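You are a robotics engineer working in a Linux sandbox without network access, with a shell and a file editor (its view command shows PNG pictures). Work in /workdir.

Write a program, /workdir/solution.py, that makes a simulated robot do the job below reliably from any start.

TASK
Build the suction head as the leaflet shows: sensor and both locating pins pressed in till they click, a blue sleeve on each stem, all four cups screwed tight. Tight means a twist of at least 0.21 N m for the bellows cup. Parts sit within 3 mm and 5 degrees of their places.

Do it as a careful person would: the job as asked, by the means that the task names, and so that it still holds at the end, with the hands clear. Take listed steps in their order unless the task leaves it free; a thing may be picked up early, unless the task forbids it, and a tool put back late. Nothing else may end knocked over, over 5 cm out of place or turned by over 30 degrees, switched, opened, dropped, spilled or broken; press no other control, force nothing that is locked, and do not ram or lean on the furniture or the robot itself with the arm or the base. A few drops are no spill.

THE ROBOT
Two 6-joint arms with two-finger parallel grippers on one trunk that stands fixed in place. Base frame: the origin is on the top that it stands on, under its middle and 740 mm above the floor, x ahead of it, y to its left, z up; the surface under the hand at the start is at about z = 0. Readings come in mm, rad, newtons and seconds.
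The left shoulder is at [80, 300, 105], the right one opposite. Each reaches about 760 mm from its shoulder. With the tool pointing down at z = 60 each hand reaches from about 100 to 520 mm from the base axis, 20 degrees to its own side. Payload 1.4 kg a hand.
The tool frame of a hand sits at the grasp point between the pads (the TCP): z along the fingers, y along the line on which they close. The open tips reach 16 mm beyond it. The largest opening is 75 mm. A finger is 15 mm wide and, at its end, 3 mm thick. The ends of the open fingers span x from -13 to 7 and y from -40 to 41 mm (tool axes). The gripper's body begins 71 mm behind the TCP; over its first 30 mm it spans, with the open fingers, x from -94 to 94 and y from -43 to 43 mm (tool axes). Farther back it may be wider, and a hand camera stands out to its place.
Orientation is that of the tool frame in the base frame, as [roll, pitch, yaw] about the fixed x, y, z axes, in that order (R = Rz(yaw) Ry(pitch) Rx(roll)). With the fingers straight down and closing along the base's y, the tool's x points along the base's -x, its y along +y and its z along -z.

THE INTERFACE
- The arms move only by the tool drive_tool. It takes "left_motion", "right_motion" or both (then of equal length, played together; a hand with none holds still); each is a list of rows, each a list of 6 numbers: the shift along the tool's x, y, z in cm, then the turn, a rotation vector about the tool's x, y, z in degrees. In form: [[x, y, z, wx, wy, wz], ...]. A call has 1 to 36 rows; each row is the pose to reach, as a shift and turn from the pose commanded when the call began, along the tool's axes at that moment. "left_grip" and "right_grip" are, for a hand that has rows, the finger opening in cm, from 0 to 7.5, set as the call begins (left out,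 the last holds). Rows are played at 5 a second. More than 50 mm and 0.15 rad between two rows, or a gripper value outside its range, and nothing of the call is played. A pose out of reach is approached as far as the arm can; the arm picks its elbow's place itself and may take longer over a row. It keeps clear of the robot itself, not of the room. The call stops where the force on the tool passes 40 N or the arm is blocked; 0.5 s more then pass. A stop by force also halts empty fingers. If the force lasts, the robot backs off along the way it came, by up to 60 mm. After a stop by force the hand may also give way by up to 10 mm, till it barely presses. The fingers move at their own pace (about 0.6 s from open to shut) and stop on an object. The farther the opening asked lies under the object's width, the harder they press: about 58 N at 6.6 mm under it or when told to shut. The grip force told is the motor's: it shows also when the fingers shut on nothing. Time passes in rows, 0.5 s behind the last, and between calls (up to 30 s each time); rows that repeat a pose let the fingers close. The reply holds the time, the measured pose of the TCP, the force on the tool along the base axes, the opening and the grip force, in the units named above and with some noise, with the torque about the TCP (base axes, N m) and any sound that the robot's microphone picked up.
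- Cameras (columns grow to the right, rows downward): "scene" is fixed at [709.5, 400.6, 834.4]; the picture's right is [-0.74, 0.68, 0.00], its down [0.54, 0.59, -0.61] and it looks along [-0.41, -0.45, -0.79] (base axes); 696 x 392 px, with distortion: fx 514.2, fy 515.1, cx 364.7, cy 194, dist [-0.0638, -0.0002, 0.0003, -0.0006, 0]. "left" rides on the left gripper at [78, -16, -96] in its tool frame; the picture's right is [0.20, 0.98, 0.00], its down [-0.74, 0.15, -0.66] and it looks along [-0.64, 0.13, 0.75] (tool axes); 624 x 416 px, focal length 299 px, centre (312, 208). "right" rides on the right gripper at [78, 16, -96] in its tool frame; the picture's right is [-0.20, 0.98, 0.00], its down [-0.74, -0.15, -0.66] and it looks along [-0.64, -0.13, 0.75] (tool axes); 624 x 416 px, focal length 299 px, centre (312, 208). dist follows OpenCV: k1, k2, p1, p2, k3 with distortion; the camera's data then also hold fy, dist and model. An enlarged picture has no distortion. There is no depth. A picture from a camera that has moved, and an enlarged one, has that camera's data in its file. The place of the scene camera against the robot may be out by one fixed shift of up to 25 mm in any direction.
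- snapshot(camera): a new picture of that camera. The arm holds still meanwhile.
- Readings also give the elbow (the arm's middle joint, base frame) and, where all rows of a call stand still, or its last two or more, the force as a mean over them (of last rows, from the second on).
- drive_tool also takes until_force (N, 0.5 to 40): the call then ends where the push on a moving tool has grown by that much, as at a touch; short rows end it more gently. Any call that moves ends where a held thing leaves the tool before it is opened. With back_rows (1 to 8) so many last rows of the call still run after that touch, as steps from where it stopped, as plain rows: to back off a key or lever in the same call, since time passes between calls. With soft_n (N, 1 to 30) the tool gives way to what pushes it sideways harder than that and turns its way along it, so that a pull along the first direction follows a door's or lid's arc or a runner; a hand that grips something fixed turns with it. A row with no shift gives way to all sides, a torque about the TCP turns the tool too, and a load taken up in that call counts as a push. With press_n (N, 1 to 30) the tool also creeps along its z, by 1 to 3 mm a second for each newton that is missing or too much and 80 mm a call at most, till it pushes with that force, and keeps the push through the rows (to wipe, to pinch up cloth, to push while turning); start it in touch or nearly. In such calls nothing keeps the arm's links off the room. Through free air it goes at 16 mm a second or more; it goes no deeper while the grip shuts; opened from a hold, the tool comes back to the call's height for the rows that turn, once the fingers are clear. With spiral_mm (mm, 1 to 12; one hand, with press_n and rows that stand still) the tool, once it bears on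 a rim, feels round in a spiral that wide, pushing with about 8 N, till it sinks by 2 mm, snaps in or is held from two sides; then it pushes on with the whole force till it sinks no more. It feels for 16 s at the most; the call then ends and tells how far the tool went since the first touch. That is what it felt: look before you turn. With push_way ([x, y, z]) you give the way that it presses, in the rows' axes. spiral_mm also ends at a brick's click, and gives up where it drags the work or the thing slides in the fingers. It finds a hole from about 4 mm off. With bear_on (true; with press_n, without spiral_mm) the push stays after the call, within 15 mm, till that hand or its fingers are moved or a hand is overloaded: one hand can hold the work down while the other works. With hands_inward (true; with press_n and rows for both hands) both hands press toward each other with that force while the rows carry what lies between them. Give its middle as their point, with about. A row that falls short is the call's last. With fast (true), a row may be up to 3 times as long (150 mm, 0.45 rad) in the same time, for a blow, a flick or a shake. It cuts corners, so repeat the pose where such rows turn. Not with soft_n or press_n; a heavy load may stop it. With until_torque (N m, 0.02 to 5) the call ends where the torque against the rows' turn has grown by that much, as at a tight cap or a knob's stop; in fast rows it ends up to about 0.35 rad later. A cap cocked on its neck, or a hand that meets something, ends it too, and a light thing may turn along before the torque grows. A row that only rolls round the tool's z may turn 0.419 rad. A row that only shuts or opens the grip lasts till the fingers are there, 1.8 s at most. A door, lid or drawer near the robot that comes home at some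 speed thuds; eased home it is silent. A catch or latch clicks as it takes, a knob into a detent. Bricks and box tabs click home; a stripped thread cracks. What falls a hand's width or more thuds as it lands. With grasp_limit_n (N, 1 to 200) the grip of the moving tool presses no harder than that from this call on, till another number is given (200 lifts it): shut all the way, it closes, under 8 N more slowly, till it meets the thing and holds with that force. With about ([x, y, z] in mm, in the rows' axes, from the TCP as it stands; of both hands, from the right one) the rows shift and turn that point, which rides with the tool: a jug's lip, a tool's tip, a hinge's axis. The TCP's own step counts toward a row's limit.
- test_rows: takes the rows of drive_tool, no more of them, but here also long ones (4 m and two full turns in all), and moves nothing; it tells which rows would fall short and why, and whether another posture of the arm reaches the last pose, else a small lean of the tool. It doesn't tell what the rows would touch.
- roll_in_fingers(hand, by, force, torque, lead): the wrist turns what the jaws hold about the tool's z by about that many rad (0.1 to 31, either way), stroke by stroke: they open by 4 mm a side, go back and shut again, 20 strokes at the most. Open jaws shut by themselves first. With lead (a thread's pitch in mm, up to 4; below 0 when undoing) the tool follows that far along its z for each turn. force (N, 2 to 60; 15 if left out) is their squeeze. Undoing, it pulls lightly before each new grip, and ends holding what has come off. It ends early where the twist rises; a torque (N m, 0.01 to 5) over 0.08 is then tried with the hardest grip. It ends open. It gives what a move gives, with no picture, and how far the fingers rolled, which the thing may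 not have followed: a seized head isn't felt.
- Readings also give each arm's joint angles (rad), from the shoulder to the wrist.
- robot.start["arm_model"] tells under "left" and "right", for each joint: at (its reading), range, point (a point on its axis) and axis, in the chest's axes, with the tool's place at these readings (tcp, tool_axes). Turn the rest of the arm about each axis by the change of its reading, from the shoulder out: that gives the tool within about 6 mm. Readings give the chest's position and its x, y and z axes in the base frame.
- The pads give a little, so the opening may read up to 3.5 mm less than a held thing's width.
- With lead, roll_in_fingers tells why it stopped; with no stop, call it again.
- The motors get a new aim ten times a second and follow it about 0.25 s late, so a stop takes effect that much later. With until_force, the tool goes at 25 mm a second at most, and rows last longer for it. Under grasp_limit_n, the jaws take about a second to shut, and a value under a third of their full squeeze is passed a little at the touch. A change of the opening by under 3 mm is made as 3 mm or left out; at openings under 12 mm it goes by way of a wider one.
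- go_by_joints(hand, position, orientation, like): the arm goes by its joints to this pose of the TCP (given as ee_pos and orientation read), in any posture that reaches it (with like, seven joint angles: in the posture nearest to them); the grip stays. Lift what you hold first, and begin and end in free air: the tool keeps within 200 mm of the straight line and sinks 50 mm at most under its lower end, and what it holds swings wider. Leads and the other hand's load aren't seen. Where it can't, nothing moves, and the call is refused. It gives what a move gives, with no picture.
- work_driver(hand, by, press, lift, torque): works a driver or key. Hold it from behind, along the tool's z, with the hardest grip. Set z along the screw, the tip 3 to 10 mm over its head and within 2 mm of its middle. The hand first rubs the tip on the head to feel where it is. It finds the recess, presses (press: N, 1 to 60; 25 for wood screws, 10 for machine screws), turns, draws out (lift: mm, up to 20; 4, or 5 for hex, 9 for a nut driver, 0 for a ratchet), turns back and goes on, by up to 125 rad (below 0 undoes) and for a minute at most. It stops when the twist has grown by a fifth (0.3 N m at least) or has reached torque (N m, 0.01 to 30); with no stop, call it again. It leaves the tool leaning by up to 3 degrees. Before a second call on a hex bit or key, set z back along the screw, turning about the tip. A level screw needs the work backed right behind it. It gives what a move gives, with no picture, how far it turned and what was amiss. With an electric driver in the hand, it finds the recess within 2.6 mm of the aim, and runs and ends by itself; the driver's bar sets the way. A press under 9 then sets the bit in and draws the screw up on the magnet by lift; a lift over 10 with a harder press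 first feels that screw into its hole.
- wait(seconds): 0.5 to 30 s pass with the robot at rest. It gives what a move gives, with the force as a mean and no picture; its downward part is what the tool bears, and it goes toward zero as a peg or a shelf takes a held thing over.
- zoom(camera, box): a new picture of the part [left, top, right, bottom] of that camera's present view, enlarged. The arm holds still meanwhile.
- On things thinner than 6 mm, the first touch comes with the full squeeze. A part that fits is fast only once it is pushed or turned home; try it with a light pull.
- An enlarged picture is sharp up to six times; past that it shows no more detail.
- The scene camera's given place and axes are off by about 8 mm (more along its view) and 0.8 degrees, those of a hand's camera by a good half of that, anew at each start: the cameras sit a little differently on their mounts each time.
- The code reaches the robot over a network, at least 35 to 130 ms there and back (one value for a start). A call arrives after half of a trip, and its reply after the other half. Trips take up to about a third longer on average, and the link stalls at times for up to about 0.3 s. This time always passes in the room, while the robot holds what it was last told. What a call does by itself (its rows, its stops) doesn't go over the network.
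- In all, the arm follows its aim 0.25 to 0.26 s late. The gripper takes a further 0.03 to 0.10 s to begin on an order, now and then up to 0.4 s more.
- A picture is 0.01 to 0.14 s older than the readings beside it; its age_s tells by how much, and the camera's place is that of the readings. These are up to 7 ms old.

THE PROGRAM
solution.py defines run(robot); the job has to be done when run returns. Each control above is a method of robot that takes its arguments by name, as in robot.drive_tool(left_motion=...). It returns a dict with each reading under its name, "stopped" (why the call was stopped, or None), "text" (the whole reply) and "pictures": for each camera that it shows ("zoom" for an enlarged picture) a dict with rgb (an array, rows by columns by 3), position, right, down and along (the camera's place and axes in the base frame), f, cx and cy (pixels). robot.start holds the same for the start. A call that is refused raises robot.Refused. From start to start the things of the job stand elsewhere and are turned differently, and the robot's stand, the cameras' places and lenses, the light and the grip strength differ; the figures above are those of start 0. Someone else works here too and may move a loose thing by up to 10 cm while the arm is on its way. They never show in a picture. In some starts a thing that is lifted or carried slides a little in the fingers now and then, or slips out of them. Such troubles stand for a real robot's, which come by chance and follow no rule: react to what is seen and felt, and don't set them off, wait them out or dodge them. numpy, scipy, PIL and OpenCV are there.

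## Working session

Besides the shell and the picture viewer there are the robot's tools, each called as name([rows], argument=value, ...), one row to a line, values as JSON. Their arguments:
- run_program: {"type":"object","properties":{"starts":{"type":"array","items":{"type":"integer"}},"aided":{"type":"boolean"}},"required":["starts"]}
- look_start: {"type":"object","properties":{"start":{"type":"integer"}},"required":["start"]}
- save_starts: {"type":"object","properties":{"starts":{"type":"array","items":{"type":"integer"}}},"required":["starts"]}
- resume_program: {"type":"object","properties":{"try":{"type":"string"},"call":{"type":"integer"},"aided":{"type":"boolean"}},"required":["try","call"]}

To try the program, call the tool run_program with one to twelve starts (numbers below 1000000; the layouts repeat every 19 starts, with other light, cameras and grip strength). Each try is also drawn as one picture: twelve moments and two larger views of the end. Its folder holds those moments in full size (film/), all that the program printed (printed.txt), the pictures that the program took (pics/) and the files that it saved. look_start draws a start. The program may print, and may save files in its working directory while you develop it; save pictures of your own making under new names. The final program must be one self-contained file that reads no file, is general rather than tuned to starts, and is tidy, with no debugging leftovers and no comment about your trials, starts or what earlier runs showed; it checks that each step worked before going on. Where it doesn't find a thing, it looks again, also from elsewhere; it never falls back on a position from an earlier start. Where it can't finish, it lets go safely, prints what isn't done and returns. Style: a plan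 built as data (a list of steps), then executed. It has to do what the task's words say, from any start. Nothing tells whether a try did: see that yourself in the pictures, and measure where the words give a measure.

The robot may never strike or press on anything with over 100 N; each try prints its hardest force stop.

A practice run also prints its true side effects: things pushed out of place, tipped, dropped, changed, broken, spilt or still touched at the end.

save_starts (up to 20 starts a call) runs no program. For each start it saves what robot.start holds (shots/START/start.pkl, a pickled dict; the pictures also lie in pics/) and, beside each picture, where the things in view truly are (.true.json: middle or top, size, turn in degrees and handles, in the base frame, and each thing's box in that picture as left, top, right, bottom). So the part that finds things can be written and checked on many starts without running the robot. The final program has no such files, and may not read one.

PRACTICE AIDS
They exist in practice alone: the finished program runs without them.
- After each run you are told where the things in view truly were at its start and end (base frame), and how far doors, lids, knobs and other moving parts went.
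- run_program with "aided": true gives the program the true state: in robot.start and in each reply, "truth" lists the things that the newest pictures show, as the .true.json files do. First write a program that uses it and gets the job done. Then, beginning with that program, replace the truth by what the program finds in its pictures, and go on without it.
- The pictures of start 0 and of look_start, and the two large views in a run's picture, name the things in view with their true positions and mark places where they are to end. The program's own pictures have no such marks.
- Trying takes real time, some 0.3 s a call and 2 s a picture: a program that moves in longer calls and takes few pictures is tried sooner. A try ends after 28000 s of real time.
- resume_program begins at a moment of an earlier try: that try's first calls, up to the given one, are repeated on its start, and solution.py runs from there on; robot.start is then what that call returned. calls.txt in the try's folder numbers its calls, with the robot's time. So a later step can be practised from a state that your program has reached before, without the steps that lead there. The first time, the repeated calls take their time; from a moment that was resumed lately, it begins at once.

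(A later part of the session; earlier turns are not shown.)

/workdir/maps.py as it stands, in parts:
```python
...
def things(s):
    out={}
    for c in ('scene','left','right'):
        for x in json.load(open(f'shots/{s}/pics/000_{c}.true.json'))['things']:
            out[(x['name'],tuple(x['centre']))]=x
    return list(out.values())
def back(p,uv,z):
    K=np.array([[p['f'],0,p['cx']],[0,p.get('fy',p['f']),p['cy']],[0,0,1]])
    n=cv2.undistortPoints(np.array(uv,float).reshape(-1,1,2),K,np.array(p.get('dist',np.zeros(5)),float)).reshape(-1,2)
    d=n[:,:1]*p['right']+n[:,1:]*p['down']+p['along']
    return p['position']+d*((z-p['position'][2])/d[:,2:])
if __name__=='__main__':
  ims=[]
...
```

View /workdir/v/maps.png

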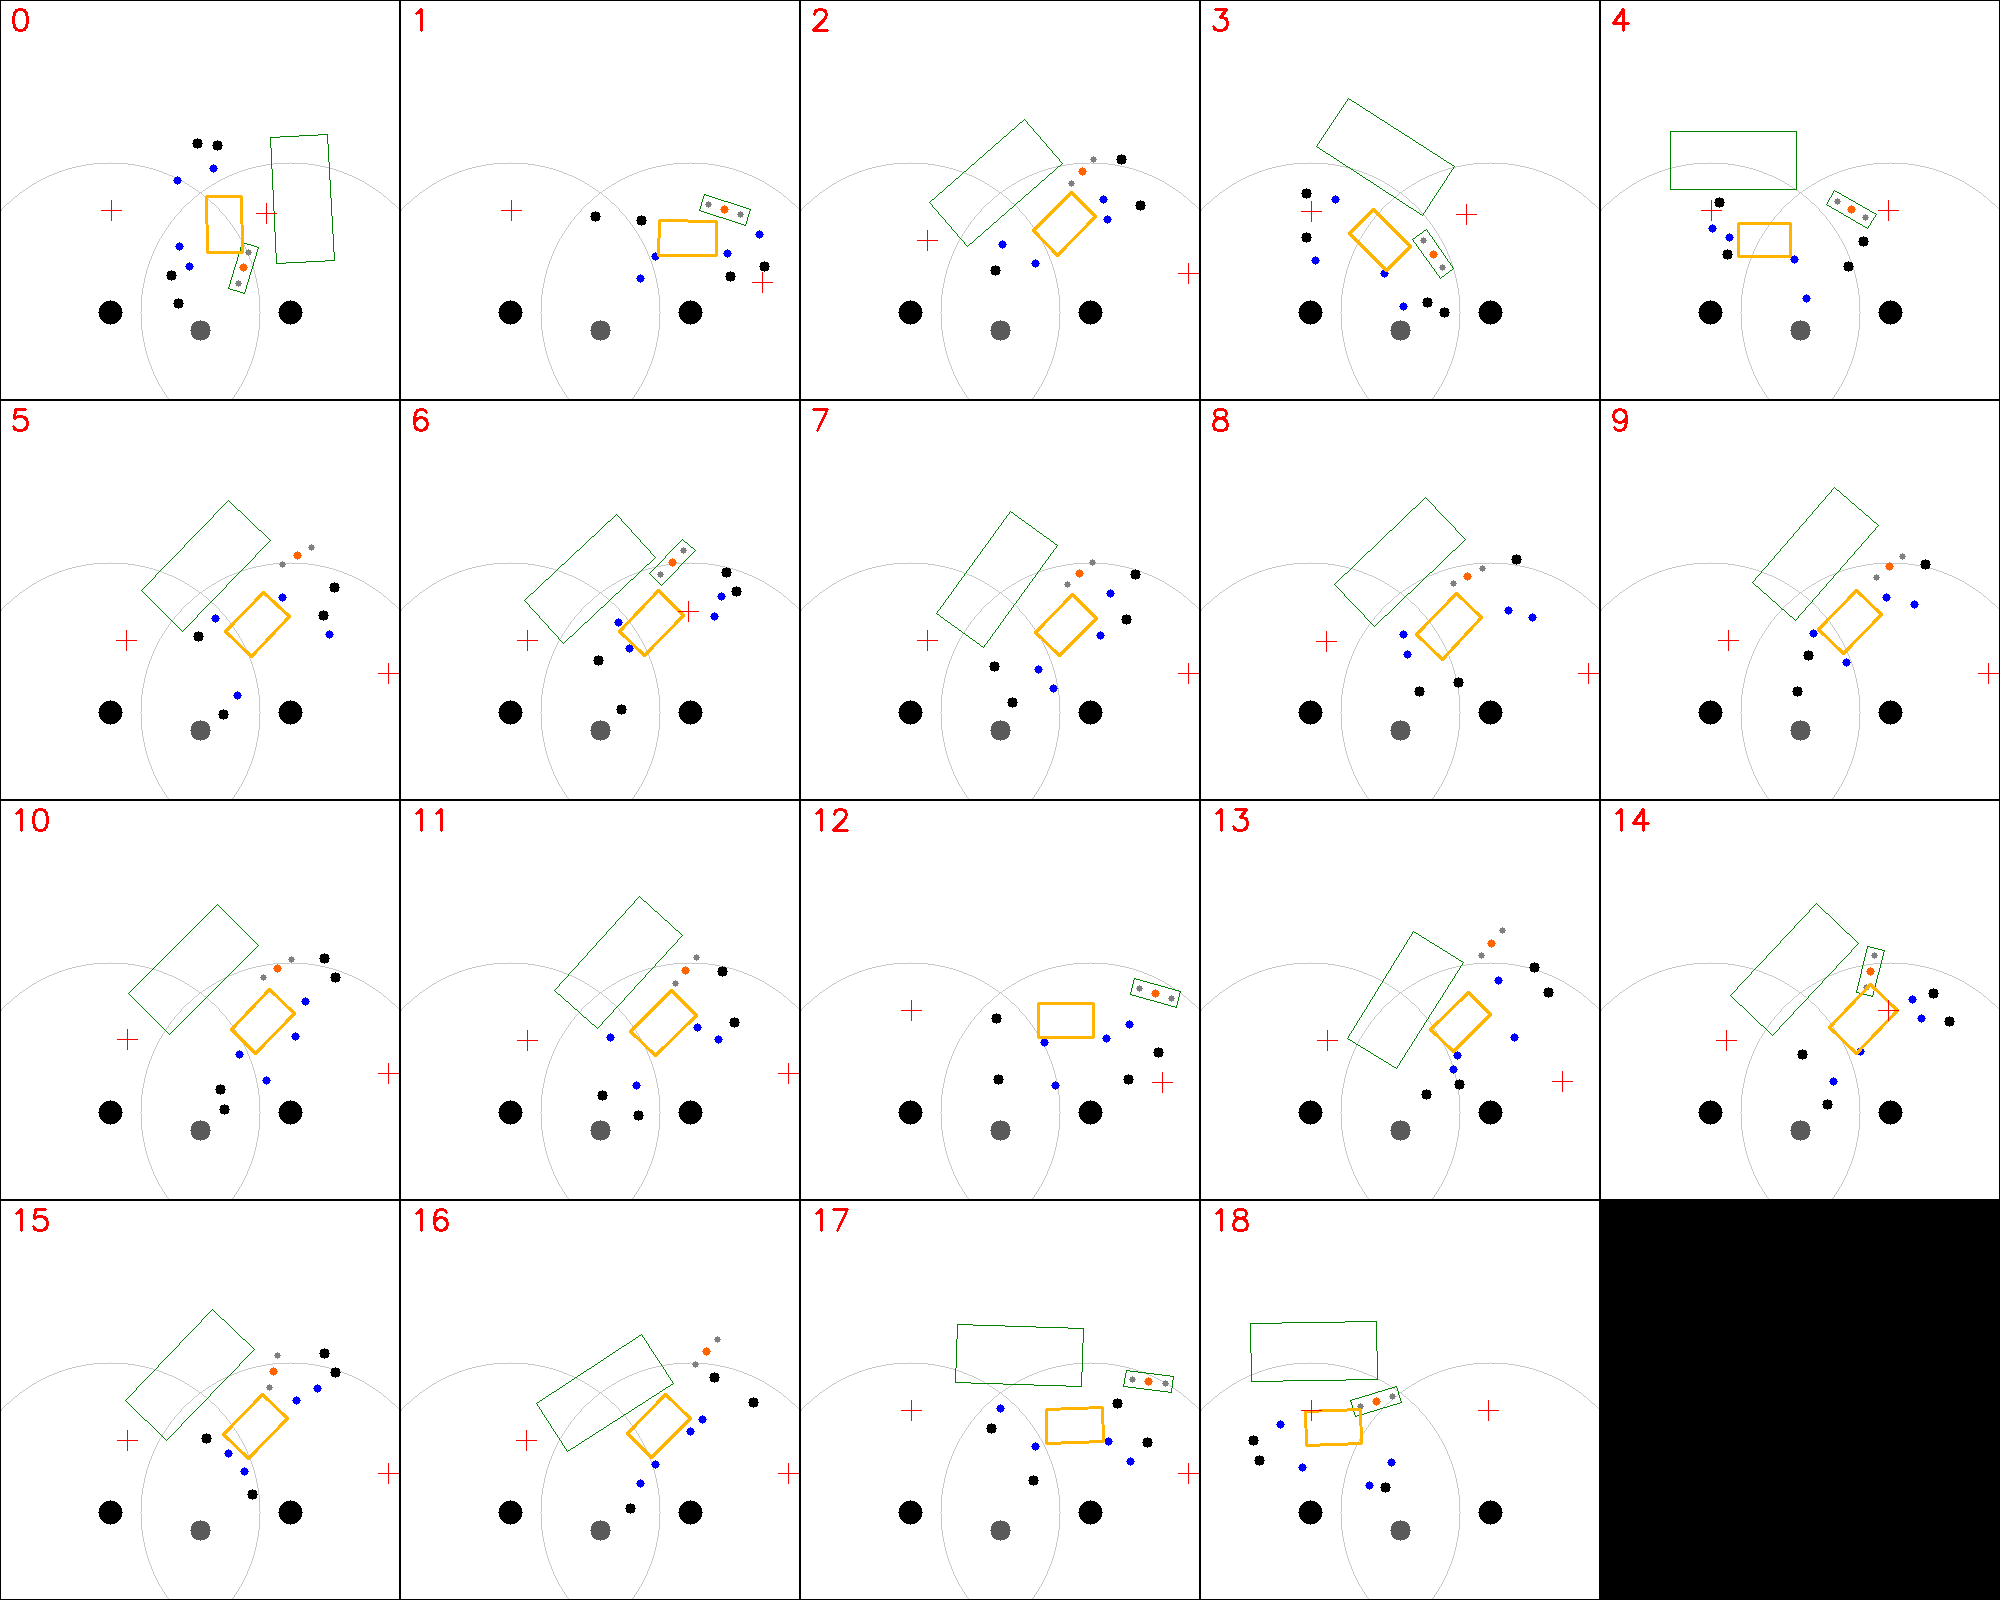

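```bash
cd /workdir; cat > solution.py <<'E'
import cv2, numpy as np
def run(robot):
    boxes={'l1':[335,0,455,110],'l2':[440,40,560,150],'l3':[330,80,450,190],'l4':[410,115,540,220],'plate':[300,150,430,255],'hold':[395,195,495,290],'parts':[320,255,470,350]}
    for k,b in boxes.items():
        r=robot.zoom(camera='scene',box=b)
        p=r['pictures']['zoom']
        print(k,{a:(v.shape if a=='rgb' else v) for a,v in p.items()}, r.get('t'))
        cv2.imwrite(f'z_{k}.png',p['rgb'][:,:,::-1])
    print(r['text'])
E
```

```text
(no output)
```

run_program(starts=[7])

```text
start 7: the program ran to its end; ended at 1 s after 7 calls; force stops 0; side effects: none; picture: runs/002_start7/film.png
truly, at the start (base frame, mm): spacer sleeve middle [201.0, -129.0, 11.0], turned -42.0 degrees; spacer sleeve middle [139.0, -178.0, 11.0], turned -29.0 degrees; spacer sleeve middle [314.0, -334.0, 11.0], turned -45.0 degrees; spacer sleeve middle [456.0, -367.0, 11.0], turned -17.0 degrees; bellows cup middle [211.0, 18.0, 19.0], turned -136.0 degrees; bellows cup middle [91.0, -41.0, 19.0], turned -154.0 degrees; bellows cup middle [367.0, -420.0, 19.0], turned -138.0 degrees; bellows cup middle [517.0, -451.0, 19.0], turned -105.0 degrees; locating pin middle [485.0, -225.0, 37.0], turned -139.0 degrees; locating pin middle [557.0, -308.0, 37.0], turned -139.0 degrees; part sensor middle [521.0, -266.0, 36.0], turned -139.0 degrees; leaflet middle [502.0, 9.0, 133.0], turned -36.0 degrees
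truly, at the end (base frame, mm): spacer sleeve middle [201.0, -129.0, 11.0], turned -42.0 degrees; spacer sleeve middle [139.0, -178.0, 11.0], turned -29.0 degrees; spacer sleeve middle [314.0, -334.0, 11.0], turned -45.0 degrees; spacer sleeve middle [456.0, -367.0, 11.0], turned -17.0 degrees; bellows cup middle [211.0, 18.0, 19.0], turned -136.0 degrees; bellows cup middle [91.0, -41.0, 19.0], turned -154.0 degrees; bellows cup middle [367.0, -420.0, 19.0], turned -138.0 degrees; bellows cup middle [517.0, -451.0, 19.0], turned -105.0 degrees; locating pin middle [485.0, -225.0, 37.0], turned -139.0 degrees; locating pin middle [557.0, -308.0, 37.0], turned -139.0 degrees; part sensor middle [521.0, -266.0, 36.0], turned -139.0 degrees; leaflet middle [502.0, 9.0, 133.0], turned -36.0 degrees
l1 {'position': array([ 384.3, -775.6,  906.3]), 'right': array([0.9984, 0.0568, 0.    ]), 'down': array([ 0.0472, -0.8302, -0.5555]), 'along': array([-0.0316,  0.5546, -0.8315]), 'f': 1788.0, 'cx': 240.9, 'cy': 681.6, 'age_s': 0.12, 'rgb': (390, 696, 3)} None
l2 {'position': array([ 384.3, -775.6,  906.3]), 'right': array([0.9984, 0.0568, 0.    ]), 'down': array([ 0.0472, -0.8302, -0.5555]), 'along': array([-0.0316,  0.5546, -0.8315]), 'f': 1783.9, 'cx': -127.5, 'cy': 542.0, 'age_s': 0.086, 'rgb': (390, 696, 3)} None
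l3 {'position': array([ 384.3, -775.6,  906.3]), 'right': array([0.9984, 0.0568, 0.    ]), 'down': array([ 0.0472, -0.8302, -0.5555]), 'along': array([-0.0316,  0.5546, -0.8315]), 'f': 1813.5, 'cx': 258.0, 'cy': 403.6, 'age_s': 0.11, 'rgb': (390, 696, 3)} None
l4 {'position': array([ 384.3, -775.6,  906.3]), 'right': array([0.9984, 0.0568, 0.    ]), 'down': array([ 0.0472, -0.8302, -0.5555]), 'along': array([-0.0316,  0.5546, -0.8315]), 'f': 1893.0, 'cx': -61.6, 'cy': 293.1, 'age_s': 0.106, 'rgb': (390, 696, 3)} None
plate {'position': array([ 384.3, -775.6,  906.3]), 'right': array([0.9984, 0.0568, 0.    ]), 'down': array([ 0.0472, -0.8302, -0.5555]), 'along': array([-0.0316,  0.5546, -0.8315]), 'f': 1907.1, 'cx': 346.8, 'cy': 163.0, 'age_s': 0.083, 'rgb': (390, 696, 3)} None
hold {'position': array([ 384.3, -775.6,  906.3]), 'right': array([0.9984, 0.0568, 0.    ]), 'down': array([ 0.0472, -0.8302, -0.5555]), 'along': array([-0.0316,  0.5546, -0.8315]), 'f': 2097.5, 'cx': 18.3, 'cy': -4.0, 'age_s': 0.116, 'rgb': (390, 696, 3)} None
parts {'position': array([ 384.3, -775.6,  906.3]), 'right': array([0.9984, 0.0568, 0.    ]), 'down': array([ 0.0472, -0.8302, -0.5555]), 'along': array([-0.0316,  0.5546, -0.8315]), 'f': 2082.3, 'cx': 223.8, 'cy': -246.9, 'age_s': 0.072, 'rgb': (390, 696, 3)} None
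4.05 times; it has an f, cx and cy of its own
```

```bash
cd /workdir; ls -R runs/002_start7 | head -50; cd runs/002_start7; python3 -c "
import cv2,numpy as np,glob
f=lambda k:cv2.imread(glob.glob(f'**/z_{k}.png',recursive=True)[0])
cv2.imwrite('/workdir/v/a.png',np.vstack([np.hstack([f('l1'),f('l2')]),np.hstack([f('l3'),f('l4')]),np.hstack([f('plate'),f('hold')])]))"
```

```text
runs/002_start7:
calls.txt
film
film.png
pics
printed.txt
solution.py
z_hold.png
z_l1.png
z_l2.png
z_l3.png
z_l4.png
z_parts.png
z_plate.png

runs/002_start7/film:
00_0s.png
01_0s.png
02_0s.png
03_0s.png
04_0s.png
05_0s.png
06_1s.png
07_1s.png
08_1s.png
09_1s.png
10_1s.png
11_1s.png

runs/002_start7/pics:
000_left.json
000_left.png
000_right.json
000_right.png
000_scene.json
000_scene.png
001_zoom.json
001_zoom.png
002_zoom.json
002_zoom.png
003_zoom.json
003_zoom.png
004_zoom.json
004_zoom.png
005_zoom.json
005_zoom.png
006_zoom.json
006_zoom.png
007_zoom.json
007_zoom.png
```

View /workdir/v/a.png

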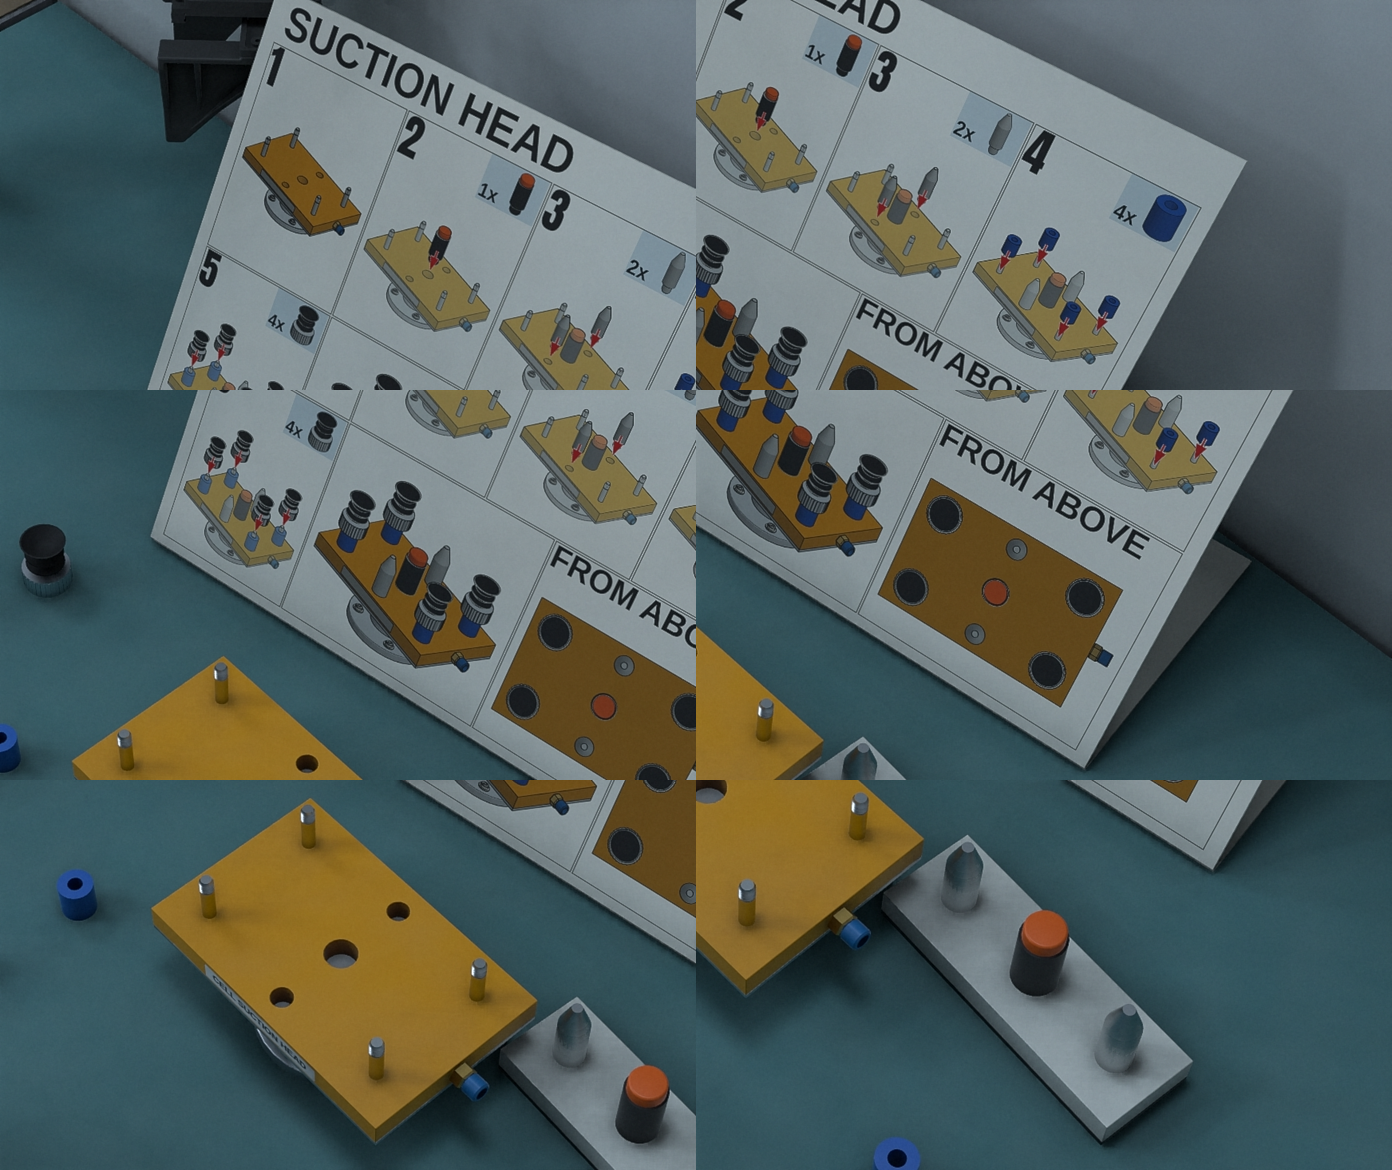

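```bash
cd /workdir
cat > xlib.py <<'E'
import cv2, pickle, numpy as np
from scipy.spatial.transform import Rotation as Rot
np.set_printoptions(precision=2, suppress=True, linewidth=200)
def rpy(o): return Rot.from_euler('xyz', o).as_matrix()
def toolR(yaw=0., tilt=0.):
    # yaw: heading of the camera's view (deg); tilt: fingers leaning forward
    return (Rot.from_euler('z', yaw, degrees=True)*Rot.from_euler('y', -tilt, degrees=True)).as_matrix() @ np.diag([-1., 1, -1])
class X:
    def __init__(s, robot, hand):
        s.r=robot; s.h=hand; s.last=robot.start; s.log=[]
    def pose(s): return np.array(s.last[s.h+'_ee_pos']), rpy(s.last[s.h+'_orientation'])
    def show(s, tag=''):
        l=s.last; h=s.h
        print(tag, 't', l['t'], 'p', l[h+'_ee_pos'], 'o', np.degrees(l[h+'_orientation']), 'F', l[h+'_contact_force'], 'T', l[h+'_wrist_torque'], 'w', l[h+'_width'], l[h+'_grip_force'], l['stopped'] or '', l.get('sound',''))
    def rel(s, dp, dR=np.eye(3), step=20., rstep=0.1, hold=1, grip=None, **kw):
        rv=Rot.from_matrix(dR).as_rotvec(); dp=np.array(dp,float)
        n=int(max(1, np.ceil(np.linalg.norm(dp)/step), np.ceil(np.linalg.norm(rv)/rstep)))
        rows=[list(dp*k/n/10)+list(np.degrees(rv)*k/n) for k in range(1,n+1)]
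        rows+= [rows[-1]]*hold
        a={s.h+'_motion':[[float(v) for v in r] for r in rows]}
        if grip is not None: a[s.h+'_grip']=grip/10
        s.last=s.r.drive_tool(**a, **kw); return s.last
    def to(s, p, R=None, **kw):
        p0,R0=s.pose()
        R=R0 if R is None else R
        return s.rel(R0.T@(np.array(p)-p0), R0.T@R, **kw)
    def joints(s, p, R):
        s.last=s.r.go_by_joints(hand=s.h, position=[float(v) for v in p], orientation=[float(v) for v in Rot.from_matrix(R).as_euler('xyz')]); return s.last
    def snap(s, tag, cam=None, box=None):
        cam=cam or s.h
        r=s.r.zoom(camera=cam, box=[int(v) for v in box]) if box is not None else s.r.snapshot(camera=cam)
        p=r['pictures']['zoom' if box is not None else cam]
        s.log.append(dict(tag=tag, cam=cam, pic=p, truth=r.get('truth'), read={k:v for k,v in s.last.items() if k not in('pictures',)}))
        return p
    def save(s): pickle.dump(s.log, open('log.pkl','wb'))
E
cat > e1.py <<'E'
def run(robot):
    x=X(robot,'right'); x.show('start')
    print({k:v for k,v in robot.start.items() if k=='truth'})
    p,R=x.pose()
    r=x.to(p+[0,0,100]); x.show('up'); print(r['text']); print(r.keys(), r['pictures'].keys())
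    r=x.joints([300,-292,200],toolR()); x.show('j'); print(r['text'])
    x.snap('a'); 
    x.snap('sc','scene',[300,20,600,260])
    for i,(p,yw,tl) in enumerate([([300,-292,150],0,0),([300,-292,150],40,0),([300,-292,150],-40,0),([300,-292,150],80,0),([300,-292,150],-80,0),([330,-292,180],0,-20),([300,-292,180],0,20),([400,-416,130],0,0),([255,-426,70],0,0),([177,-436,80],0,0)]):
        x.to(p,toolR(yw,tl)); x.show(f'm{i}'); x.to(p,toolR(yw,tl),hold=3); x.show(f'm{i}b')
        x.snap(f'm{i}')
        if i in(0,7,8,9): x.snap(f'z{i}',box=[200,40,440,200])
        if i in(3,4): x.snap('sc','scene',[240,60,500,260])
    x.save()
E
cat xlib.py e1.py > solution.py
```

```text
(no output)
```

run_program(starts=[1], aided=true)

```text
start 1: the program crashed; ended at 1 s after 2 calls; force stops 0; side effects: none; picture: runs/003_start1/film.png
truly, at the start (base frame, mm): spacer sleeve middle [245.0, -185.0, 11.0], turned -81.0 degrees; spacer sleeve middle [172.0, -136.0, 11.0], turned -111.0 degrees; spacer sleeve middle [320.0, -530.0, 11.0], turned -102.0 degrees; spacer sleeve middle [255.0, -426.0, 11.0], turned -53.0 degrees; bellows cup middle [366.0, -139.0, 19.0], turned 153.0 degrees; bellows cup middle [379.0, 14.0, 19.0], turned 179.0 degrees; bellows cup middle [177.0, -436.0, 19.0], turned -159.0 degrees; bellows cup middle [211.0, -547.0, 19.0], turned 164.0 degrees; locating pin middle [418.0, -363.0, 37.0], turned 162.0 degrees; locating pin middle [384.0, -468.0, 37.0], turned 162.0 degrees; part sensor middle [401.0, -416.0, 36.0], turned 162.0 degrees; pin holder middle [401.0, -416.0, 10.0], turned -108.0 degrees
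truly, at the end (base frame, mm): spacer sleeve middle [245.0, -185.0, 11.0], turned -81.0 degrees; spacer sleeve middle [172.0, -136.0, 11.0], turned -111.0 degrees; spacer sleeve middle [320.0, -530.0, 11.0], turned -102.0 degrees; spacer sleeve middle [255.0, -426.0, 11.0], turned -53.0 degrees; bellows cup middle [366.0, -139.0, 19.0], turned 153.0 degrees; bellows cup middle [379.0, 14.0, 19.0], turned 179.0 degrees; bellows cup middle [177.0, -436.0, 19.0], turned -159.0 degrees; bellows cup middle [211.0, -547.0, 19.0], turned 164.0 degrees; locating pin middle [418.0, -363.0, 37.0], turned 162.0 degrees; locating pin middle [384.0, -468.0, 37.0], turned 162.0 degrees; part sensor middle [401.0, -416.0, 36.0], turned 162.0 degrees; pin holder middle [401.0, -416.0, 10.0], turned -108.0 degrees
z': [0.0, 20.0]}]}
up t 1.4 p [160.0, -541.2, 180.7] o [-179.11   -0.29  179.68] F [-0.7, 1.5, -1.0] T [-0.03, -0.03, -0.01] w 75.0 0.0  
t: 1.4
left_ee_pos: [398.3, 295.7, 118.6]
left_orientation: [-3.137, -0.012, 3.141]
left_contact_force: [0.1, 0.9, -0.1]
left_wrist_torque: [-0.02, -0.02, 0.01]
left_width: 75.0
left_grip_force: 0.1
left_joint angles: [0.009, 0.443, 0.0, 1.309, 1.401, 1.566, 0.009]
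left_elbow: [193.0, 299.0, 343.9]
right_ee_pos: [160.0, -541.2, 180.7]
right_orientation: [-3.126, -0.005, 3.136]
right_contact_force: [-0.7, 1.5, -1.0]
right_wrist_torque: [-0.03, -0.03, -0.01]
right_width: 75.0
right_grip_force: 0.0
right_joint angles: [-1.026, 0.044, 0.0, 1.559, 1.529, 1.583, -1.021]
right_elbow: [76.1, -327.2, 369.0]
right hand out of reach, approached as far as the arm can: row 4 (row 4: joint 4 at its end (1 is at the shoulder); short by 8.0 mm and 0.0 rad)
right joints allow a turn about the tool's z of: [0.873, -1.047]
chest position: [-0.0, -0.0, 104.9]
chest axes: [[1.0, 0.0, 0.0], [0.0, 1.0, 0.0], [0.0, 0.0, 1.0]]
dict_keys(['stopped', 'text', 't', 'left_ee_pos', 'left_orientation', 'left_contact_force', 'left_wrist_torque', 'left_width', 'left_grip_force', 'left_joint angles', 'left_elbow', 'right_ee_pos', 'right_orientation', 'right_contact_force', 'right_wrist_torque', 'right_width', 'right_grip_force', 'right_joint angles', 'right_elbow', 'right hand out of reach, approached as far as the arm can', "right joints allow a turn about the tool's z of", 'chest position', 'chest axes', 'truth', 'pictures']) dict_keys([])
Traceback (most recent call last):
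  File "solution.py", line 41, in run
    r=x.joints([300,-292,200],toolR()); x.show('j'); print(r['text'])
  File "solution.py", line 28, in joints
    s.last=s.r.go_by_joints(hand=s.h, position=[float(v) for v in p], orientation=[float(v) for v in Rot.from_matrix(R).as_euler('xyz')]); return s.last
           ~~~~~~~~~~~~~~~~^^^^^^^^^^^^^^^^^^^^^^^^^^^^^^^^^^^^^^^^^^^^^^^^^^^^^^^^^^^^^^^^^^^^^^^^^^^^^^^^^^^^^^^^^^^^^^^^^^^^^^^^^^^^^^
Refused: it found no way there; nothing moved
```

```bash
cd /workdir; cat >> xlib.py <<'E'
BASE={'left':np.array([60.,300,105]),'right':np.array([60.,-300,105])}
SG={'left':-1.,'right':1.}
LO=np.array([-2.583,-1.536,0.035,-1.536,0.035,-2.059]);HI=np.array([3.019,2.059,3.054,1.536,3.107,2.059])
D=np.diag([-1.,1,-1])
def Rx(a): c,s=np.cos(a),np.sin(a); return np.array([[1,0,0],[0,c,-s],[0,s,c]])
def Ry(a): c,s=np.cos(a),np.sin(a); return np.array([[c,0,s],[0,1,0],[-s,0,c]])
def Rz(a): c,s=np.cos(a),np.sin(a); return np.array([[c,-s,0],[s,c,0],[0,0,1]])
def q6(j): return np.array(j)[[0,1,3,4,5,6]]
def fk(h,q):
    g=SG[h];A=Rz(g*q[0]);p=BASE[h]+A@[20,0,0]
    p=p+A@Ry(q[1])@[0,0,264]
    p=p+A@Ry(q[1]+q[2]-np.pi/2)@[245,0,60]
    B=A@Ry(q[1]+q[2]+q[3]-np.pi);p=p+B@[0,0,-74]
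    R=B@Rx(-g*(q[4]-np.pi/2))@Rz(-g*q[5])@D
    return p+R@[44,0,166.3],R
def ik(h,p,R):
    g=SG[h];w=np.array(p)-R@[44,0,166.3]-BASE[h];a1=np.arctan2(w[1],w[0])
    M=Rz(-a1)@R@D
    a6=-np.arcsin(M[1,2]);pt=np.arctan2(M[0,2],M[2,2]);a7=np.arctan2(M[1,0],M[1,1])
    r=np.hypot(w[0],w[1])-20+74*np.sin(pt);z=w[2]+74*np.cos(pt)
    L2=np.hypot(245,60);d=np.hypot(r,z);c=(264**2+d*d-L2*L2)/(2*264*d)
    if abs(c)>1: return None
    q2=np.arctan2(r,z)-np.arccos(c)
    q4=np.arctan2(r-264*np.sin(q2),z-264*np.cos(q2))+np.arctan2(60,245)-q2
    return np.array([g*a1,q2,q4,pt+np.pi-q2-q4,np.pi/2-g*a6,-g*a7])
def margin(q): return -1 if q is None else min((q-LO).min(),(HI-q).min())
E
cat > k1.py <<'E'
from xlib import *
for s in range(0,19,3):
  d=pickle.load(open(f'shots/{s}/start.pkl','rb'))
  for h in('left','right'):
    q=q6(d[h+'_joint angles']);p,R=fk(h,q)
    print(p-d[h+'_ee_pos'],np.degrees(Rot.from_matrix(R.T@rpy(d[h+'_orientation'])).magnitude()).round(2),np.abs(ik(h,d[h+'_ee_pos'],rpy(d[h+'_orientation']))-q).max().round(4))
print('max r for z, by tilt / relative yaw')
for tilt in(0,5,10,20,30,40,50):
  for yaw in(0,60,90,110):
    o=[]
    for z in(15,45,90,110,130,150,180,220):
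        rs=[r for r in range(60,700,5) if margin(ik('right',[60+r,-300,z],Ry(-np.radians(tilt))@toolR(yaw)))>0.03]
        o.append(f'{min(rs)}-{max(rs)}' if rs else '-')
    print(tilt,yaw,*[f'{v:>8}' for v in o])
E
python3 k1.py
```

```text
[ 0.19 -0.03 -0.03] 0.04 0.0016
[-0.13  0.08  0.21] 0.05 0.001
[ 0.73 -0.41 -0.06] 0.16 0.0023
[-0.07  0.4  -0.32] 0.14 0.0014
[-0.26 -0.19  0.12] 0.13 0.0016
[0.06 0.21 0.22] 0.08 0.0011
[-0.3  -0.27 -0.3 ] 0.12 0.0011
[ 0.27  0.08 -0.07] 0.09 0.0012
[ 0.19 -0.37  0.21] 0.05 0.0015
[ 0.02 -0.24  0.17] 0.03 0.0012
[ 0.09 -0.37 -0.26] 0.08 0.0021
[ 0.16 -0.41  0.25] 0.1 0.0014
[-0.19 -0.3  -0.15] 0.07 0.0013
[-0.17  0.23  0.3 ] 0.05 0.0012
max r for z, by tilt / relative yaw
0 0   60-465   60-450   60-415   60-395   85-365  120-330        -        -
0 60   60-485   60-470   60-435   70-415  100-385  135-350        -        -
0 90   60-505   60-490   65-455   90-435  120-405  160-370        -        -
0 110   60-520   60-505   80-470  105-450  135-425  175-385        -        -
5 0   60-485   60-475   60-445   60-430   75-405  100-380  165-315        -
5 60   60-510   60-495   60-470   65-450   90-430  115-405  180-340        -
5 90   60-530   60-520   65-490   85-475  105-455  135-425  195-365        -
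5 110   60-545   60-535   80-505  100-490  120-470  145-445  205-385        -
10 0   60-510   60-500   60-475   60-460   65-445   90-420  135-375        -
10 60   60-530   60-520   60-495   65-485   80-465  100-445  145-405        -
10 90   60-550   60-540   65-520   80-510   95-490  120-470  160-430        -
10 110   60-570   60-560   80-540   95-525  110-510  130-490  170-450  290-330
20 0   60-550   60-540   60-525   60-510   60-500   70-485  100-460  150-405
20 60   60-575   60-565   60-545   70-535   80-525   90-510  115-485  160-440
20 90   60-595   60-585   75-570   85-560   95-550  105-535  125-515  170-470
20 110   60-610   65-605   90-585   95-575  105-565  115-555  135-535  175-490
30 0   60-595   60-585   60-570   60-560   60-550   60-535   75-515  105-485
30 60   60-615   65-610   80-590   85-580   90-570   95-560  105-540  125-510
30 90   60-640   70-630   90-615  100-605  105-595  110-585  120-565  140-540
30 110   60-655   85-645  105-630  110-625  115-615  120-605  130-585  150-555
40 0  110-640   95-630   75-615   75-605   75-595   75-585   75-565   80-535
40 60   60-660   90-650  100-635  100-630  105-620  110-610  115-590  125-565
40 90   60-680   90-670  110-660  115-650  120-640  125-635  130-615  140-590
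40 110   60-690   60-685  120-675  125-665  130-660  135-650  140-635  145-610
50 0  155-680  140-675  115-660  100-650  100-645  100-635  100-615  100-590
50 60   60-695  105-690  115-680  120-670  120-665  125-655  130-640  135-615
50 90   60-695   60-695  125-695  130-690  135-685  135-675  140-660  145-640
50 110   60-695   60-695  135-695  140-695  140-695  145-690  150-680  155-655
```

```bash
cd /workdir; cat > e1.py <<'E'
def run(robot):
    x=X(robot,'right'); x.show('start')
    p,R=x.pose()
    r=x.to(p+[0,0,35]); x.show('up')
    x.to([300,-400,160],toolR()); x.show('j')
    for i,(p,yw,tl) in enumerate([([300,-292,150],0,0),([300,-292,150],40,0),([300,-292,150],80,0),([300,-292,150],20,0),([300,-292,150],-40,0),([300,-292,150],-80,0),([330,-292,130],0,-8),([250,-292,180],0,15),([330,-400,150],0,0),([395,-416,95],0,0),([300,-426,140],0,0),([255,-426,60],0,0),([230,-436,100],0,0),([177,-436,70],-30,0)]):
        print(i,margin(ik('right',p,toolR(yw,tl))))
        x.to(p,toolR(yw,tl),rstep=.12); x.show(f'm{i}'); x.to(p,toolR(yw,tl),hold=3); x.show(f'm{i}b')
        x.snap(f'm{i}')
        if i in(0,9,11,13): x.snap(f'z{i}',box=[200,40,440,200])
        if i in(2,5): x.snap(f'sc{i}','scene',[240,60,500,260])
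    x.save()
E
cat xlib.py e1.py > solution.py
```

```text
(no output)
```

run_program(starts=[1])

```text
start 1: the program ran to its end; ended at 53 s after 50 calls; force stops 0; side effects: none; picture: runs/004_start1/film.png
truly, at the start (base frame, mm): spacer sleeve middle [245.0, -185.0, 11.0], turned -81.0 degrees; spacer sleeve middle [172.0, -136.0, 11.0], turned -111.0 degrees; spacer sleeve middle [320.0, -530.0, 11.0], turned -102.0 degrees; spacer sleeve middle [255.0, -426.0, 11.0], turned -53.0 degrees; bellows cup middle [366.0, -139.0, 19.0], turned 153.0 degrees; bellows cup middle [379.0, 14.0, 19.0], turned 179.0 degrees; bellows cup middle [177.0, -436.0, 19.0], turned -159.0 degrees; bellows cup middle [211.0, -547.0, 19.0], turned 164.0 degrees; locating pin middle [418.0, -363.0, 37.0], turned 162.0 degrees; locating pin middle [384.0, -468.0, 37.0], turned 162.0 degrees; part sensor middle [401.0, -416.0, 36.0], turned 162.0 degrees; pin holder middle [401.0, -416.0, 10.0], turned -108.0 degrees
truly, at the end (base frame, mm): spacer sleeve middle [245.0, -185.0, 11.0], turned -81.0 degrees; spacer sleeve middle [172.0, -136.0, 11.0], turned -111.0 degrees; spacer sleeve middle [320.0, -530.0, 11.0], turned -102.0 degrees; spacer sleeve middle [255.0, -426.0, 11.0], turned -53.0 degrees; bellows cup middle [366.0, -139.0, 19.0], turned 153.0 degrees; bellows cup middle [379.0, 14.0, 19.0], turned 179.0 degrees; bellows cup middle [177.0, -436.0, 19.0], turned -159.0 degrees; bellows cup middle [211.0, -547.0, 19.0], turned 164.0 degrees; locating pin middle [418.0, -363.0, 37.0], turned 162.0 degrees; locating pin middle [384.0, -468.0, 37.0], turned 162.0 degrees; part sensor middle [401.0, -416.0, 36.0], turned 162.0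 degrees; pin holder middle [401.0, -416.0, 10.0], turned -108.0 degrees
[303.5, -292.4, 150.1] o [179.79  -0.11 140.32] F [0.6, -0.1, 0.1] T [0.03, 0.0, 0.0] w 75.0 0.0  
m4b t 22.0 p [300.3, -291.4, 149.7] o [179.91  -0.11 139.69] F [1.9, -0.7, 1.1] T [0.01, 0.01, 0.02] w 75.0 0.0  
5 0.11746427017556149
m5 t 24.0 p [301.8, -291.5, 150.8] o [179.62   0.17 100.1 ] F [1.3, 0.7, 0.9] T [-0.01, 0.0, 0.04] w 75.0 0.0  
m5b t 25.4 p [299.6, -292.1, 150.6] o [179.91   0.11  99.92] F [1.6, 0.5, 0.4] T [-0.01, -0.04, -0.01] w 75.0 0.2  
6 0.051180060970711594
m6 t 28.6 p [326.7, -292.5, 129.1] o [179.68  -8.42 179.22] F [-0.3, 0.7, -0.7] T [-0.01, -0.03, -0.03] w 75.0 0.0  
m6b t 30.0 p [329.7, -291.8, 130.5] o [179.91  -8.02 179.91] F [-1.6, 0.0, -1.1] T [0.04, -0.04, -0.04] w 75.0 0.0  
7 0.18204066678301278
m7 t 31.8 p [253.7, -292.5, 180.4] o [-179.91   15.18 -179.39] F [1.4, 0.3, 0.0] T [0.02, -0.01, 0.0] w 75.0 0.1  
m7b t 33.2 p [251.0, -291.9, 180.2] o [-179.79   15.13 -179.68] F [0.4, 0.3, 0.9] T [0.02, 0.01, -0.01] w 75.0 0.1  
8 0.09436628556688142
m8 t 35.4 p [324.7, -398.9, 150.0] o [180.02   0.17 179.62] F [-1.1, 0.5, -1.0] T [0.03, -0.02, 0.01] w 75.0 0.0  
m8b t 36.7 p [330.0, -400.2, 150.0] o [179.91   0.   179.79] F [-1.3, 0.7, -0.8] T [0.04, -0.04, 0.01] w 75.0 0.1  
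9 0.2160701828966185
m9 t 38.5 p [392.0, -417.8, 95.2] o [ 179.79   -0.4  -179.79] F [-2.4, 0.8, -0.2] T [0.0, 0.0, 0.0] w 75.0 0.1  
m9b t 39.9 p [396.6, -415.9, 94.7] o [ 179.91   -0.11 -179.62] F [-2.8, 0.1, -0.8] T [0.0, -0.04, 0.02] w 75.0 0.0  
10 0.14914896943713352
m10 t 42.0 p [306.7, -423.8, 137.8] o [-179.79    0.4   179.91] F [2.1, 0.4, 1.1] T [0.04, 0.01, -0.02] w 75.0 0.1  
m10b t 43.3 p [299.0, -426.3, 139.4] o [-179.79    0.11  179.74] F [1.4, 0.0, 1.3] T [0.04, 0.02, -0.02] w 75.0 0.1  
11 0.48078659782781985
m11 t 45.1 p [252.7, -426.4, 60.0] o [179.68  -0.8  179.91] F [1.3, -0.7, 0.5] T [0.0, 0.01, -0.01] w 75.0 0.1  
m11b t 46.5 p [253.4, -427.2, 60.7] o [-179.91    0.   -179.68] F [1.4, -0.1, 0.5] T [-0.01, 0.02, -0.01] w 75.0 0.0  
12 0.31718862435366746
m12 t 48.0 p [229.0, -433.5, 97.5] o [-179.97   -0.4   179.62] F [-0.8, 0.8, -1.2] T [0.0, -0.02, -0.02] w 75.0 0.1  
m12b t 49.3 p [230.3, -436.7, 101.2] o [-180.02    0.23  179.91] F [0.2, 1.3, -0.1] T [0.02, 0.02, -0.04] w 75.0 0.1  
13 0.42466932962938575
m13 t 51.1 p [178.3, -438.1, 71.1] o [180.02   0.52 151.03] F [0.8, 0.5, 0.2] T [0.05, -0.01, 0.01] w 75.0 0.0  
m13b t 52.5 p [177.5, -437.3, 71.1] o [179.91   0.4  149.89] F [0.8, 0.2, -0.8] T [0.0, 0.03, 0.02] w 75.0 0.1
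```

```bash
cd /workdir; cat > mont.py <<'E'
import sys,pickle,cv2,numpy as np
def mont(ims,out,cols=2,labels=None,scale=1):
    h=max(i.shape[0] for i in ims);w=max(i.shape[1] for i in ims)
    T=[]
    for k,i in enumerate(ims):
        c=np.zeros((h,w,3),np.uint8);c[:i.shape[0],:i.shape[1]]=i
        if scale!=1:c=cv2.resize(c,None,fx=scale,fy=scale,interpolation=cv2.INTER_AREA)
        if labels: cv2.putText(c,str(labels[k]),(5,18),0,.6,(255,0,255),2)
        T.append(c)
    while len(T)%cols:T.append(T[0]*0)
    cv2.imwrite(out,np.vstack([np.hstack(T[i:i+cols]) for i in range(0,len(T),cols)])[:,:,::-1])
if __name__=='__main__':
    L=pickle.load(open(sys.argv[1]+'/log.pkl','rb'));tags=sys.argv[2].split(',')
    S=[e for t in tags for e in L if e['tag']==t]
    mont([e['pic']['rgb'] for e in S],'v/a.png',int(sys.argv[3]) if len(sys.argv)>3 else 2,[e['tag'] for e in S],float(sys.argv[4]) if len(sys.argv)>4 else 1)
E
python3 mont.py runs/004_start1 m0,m2,m9,z9,m11,z11,m13,z13,sc2,sc5
```

```text
(no output)
```

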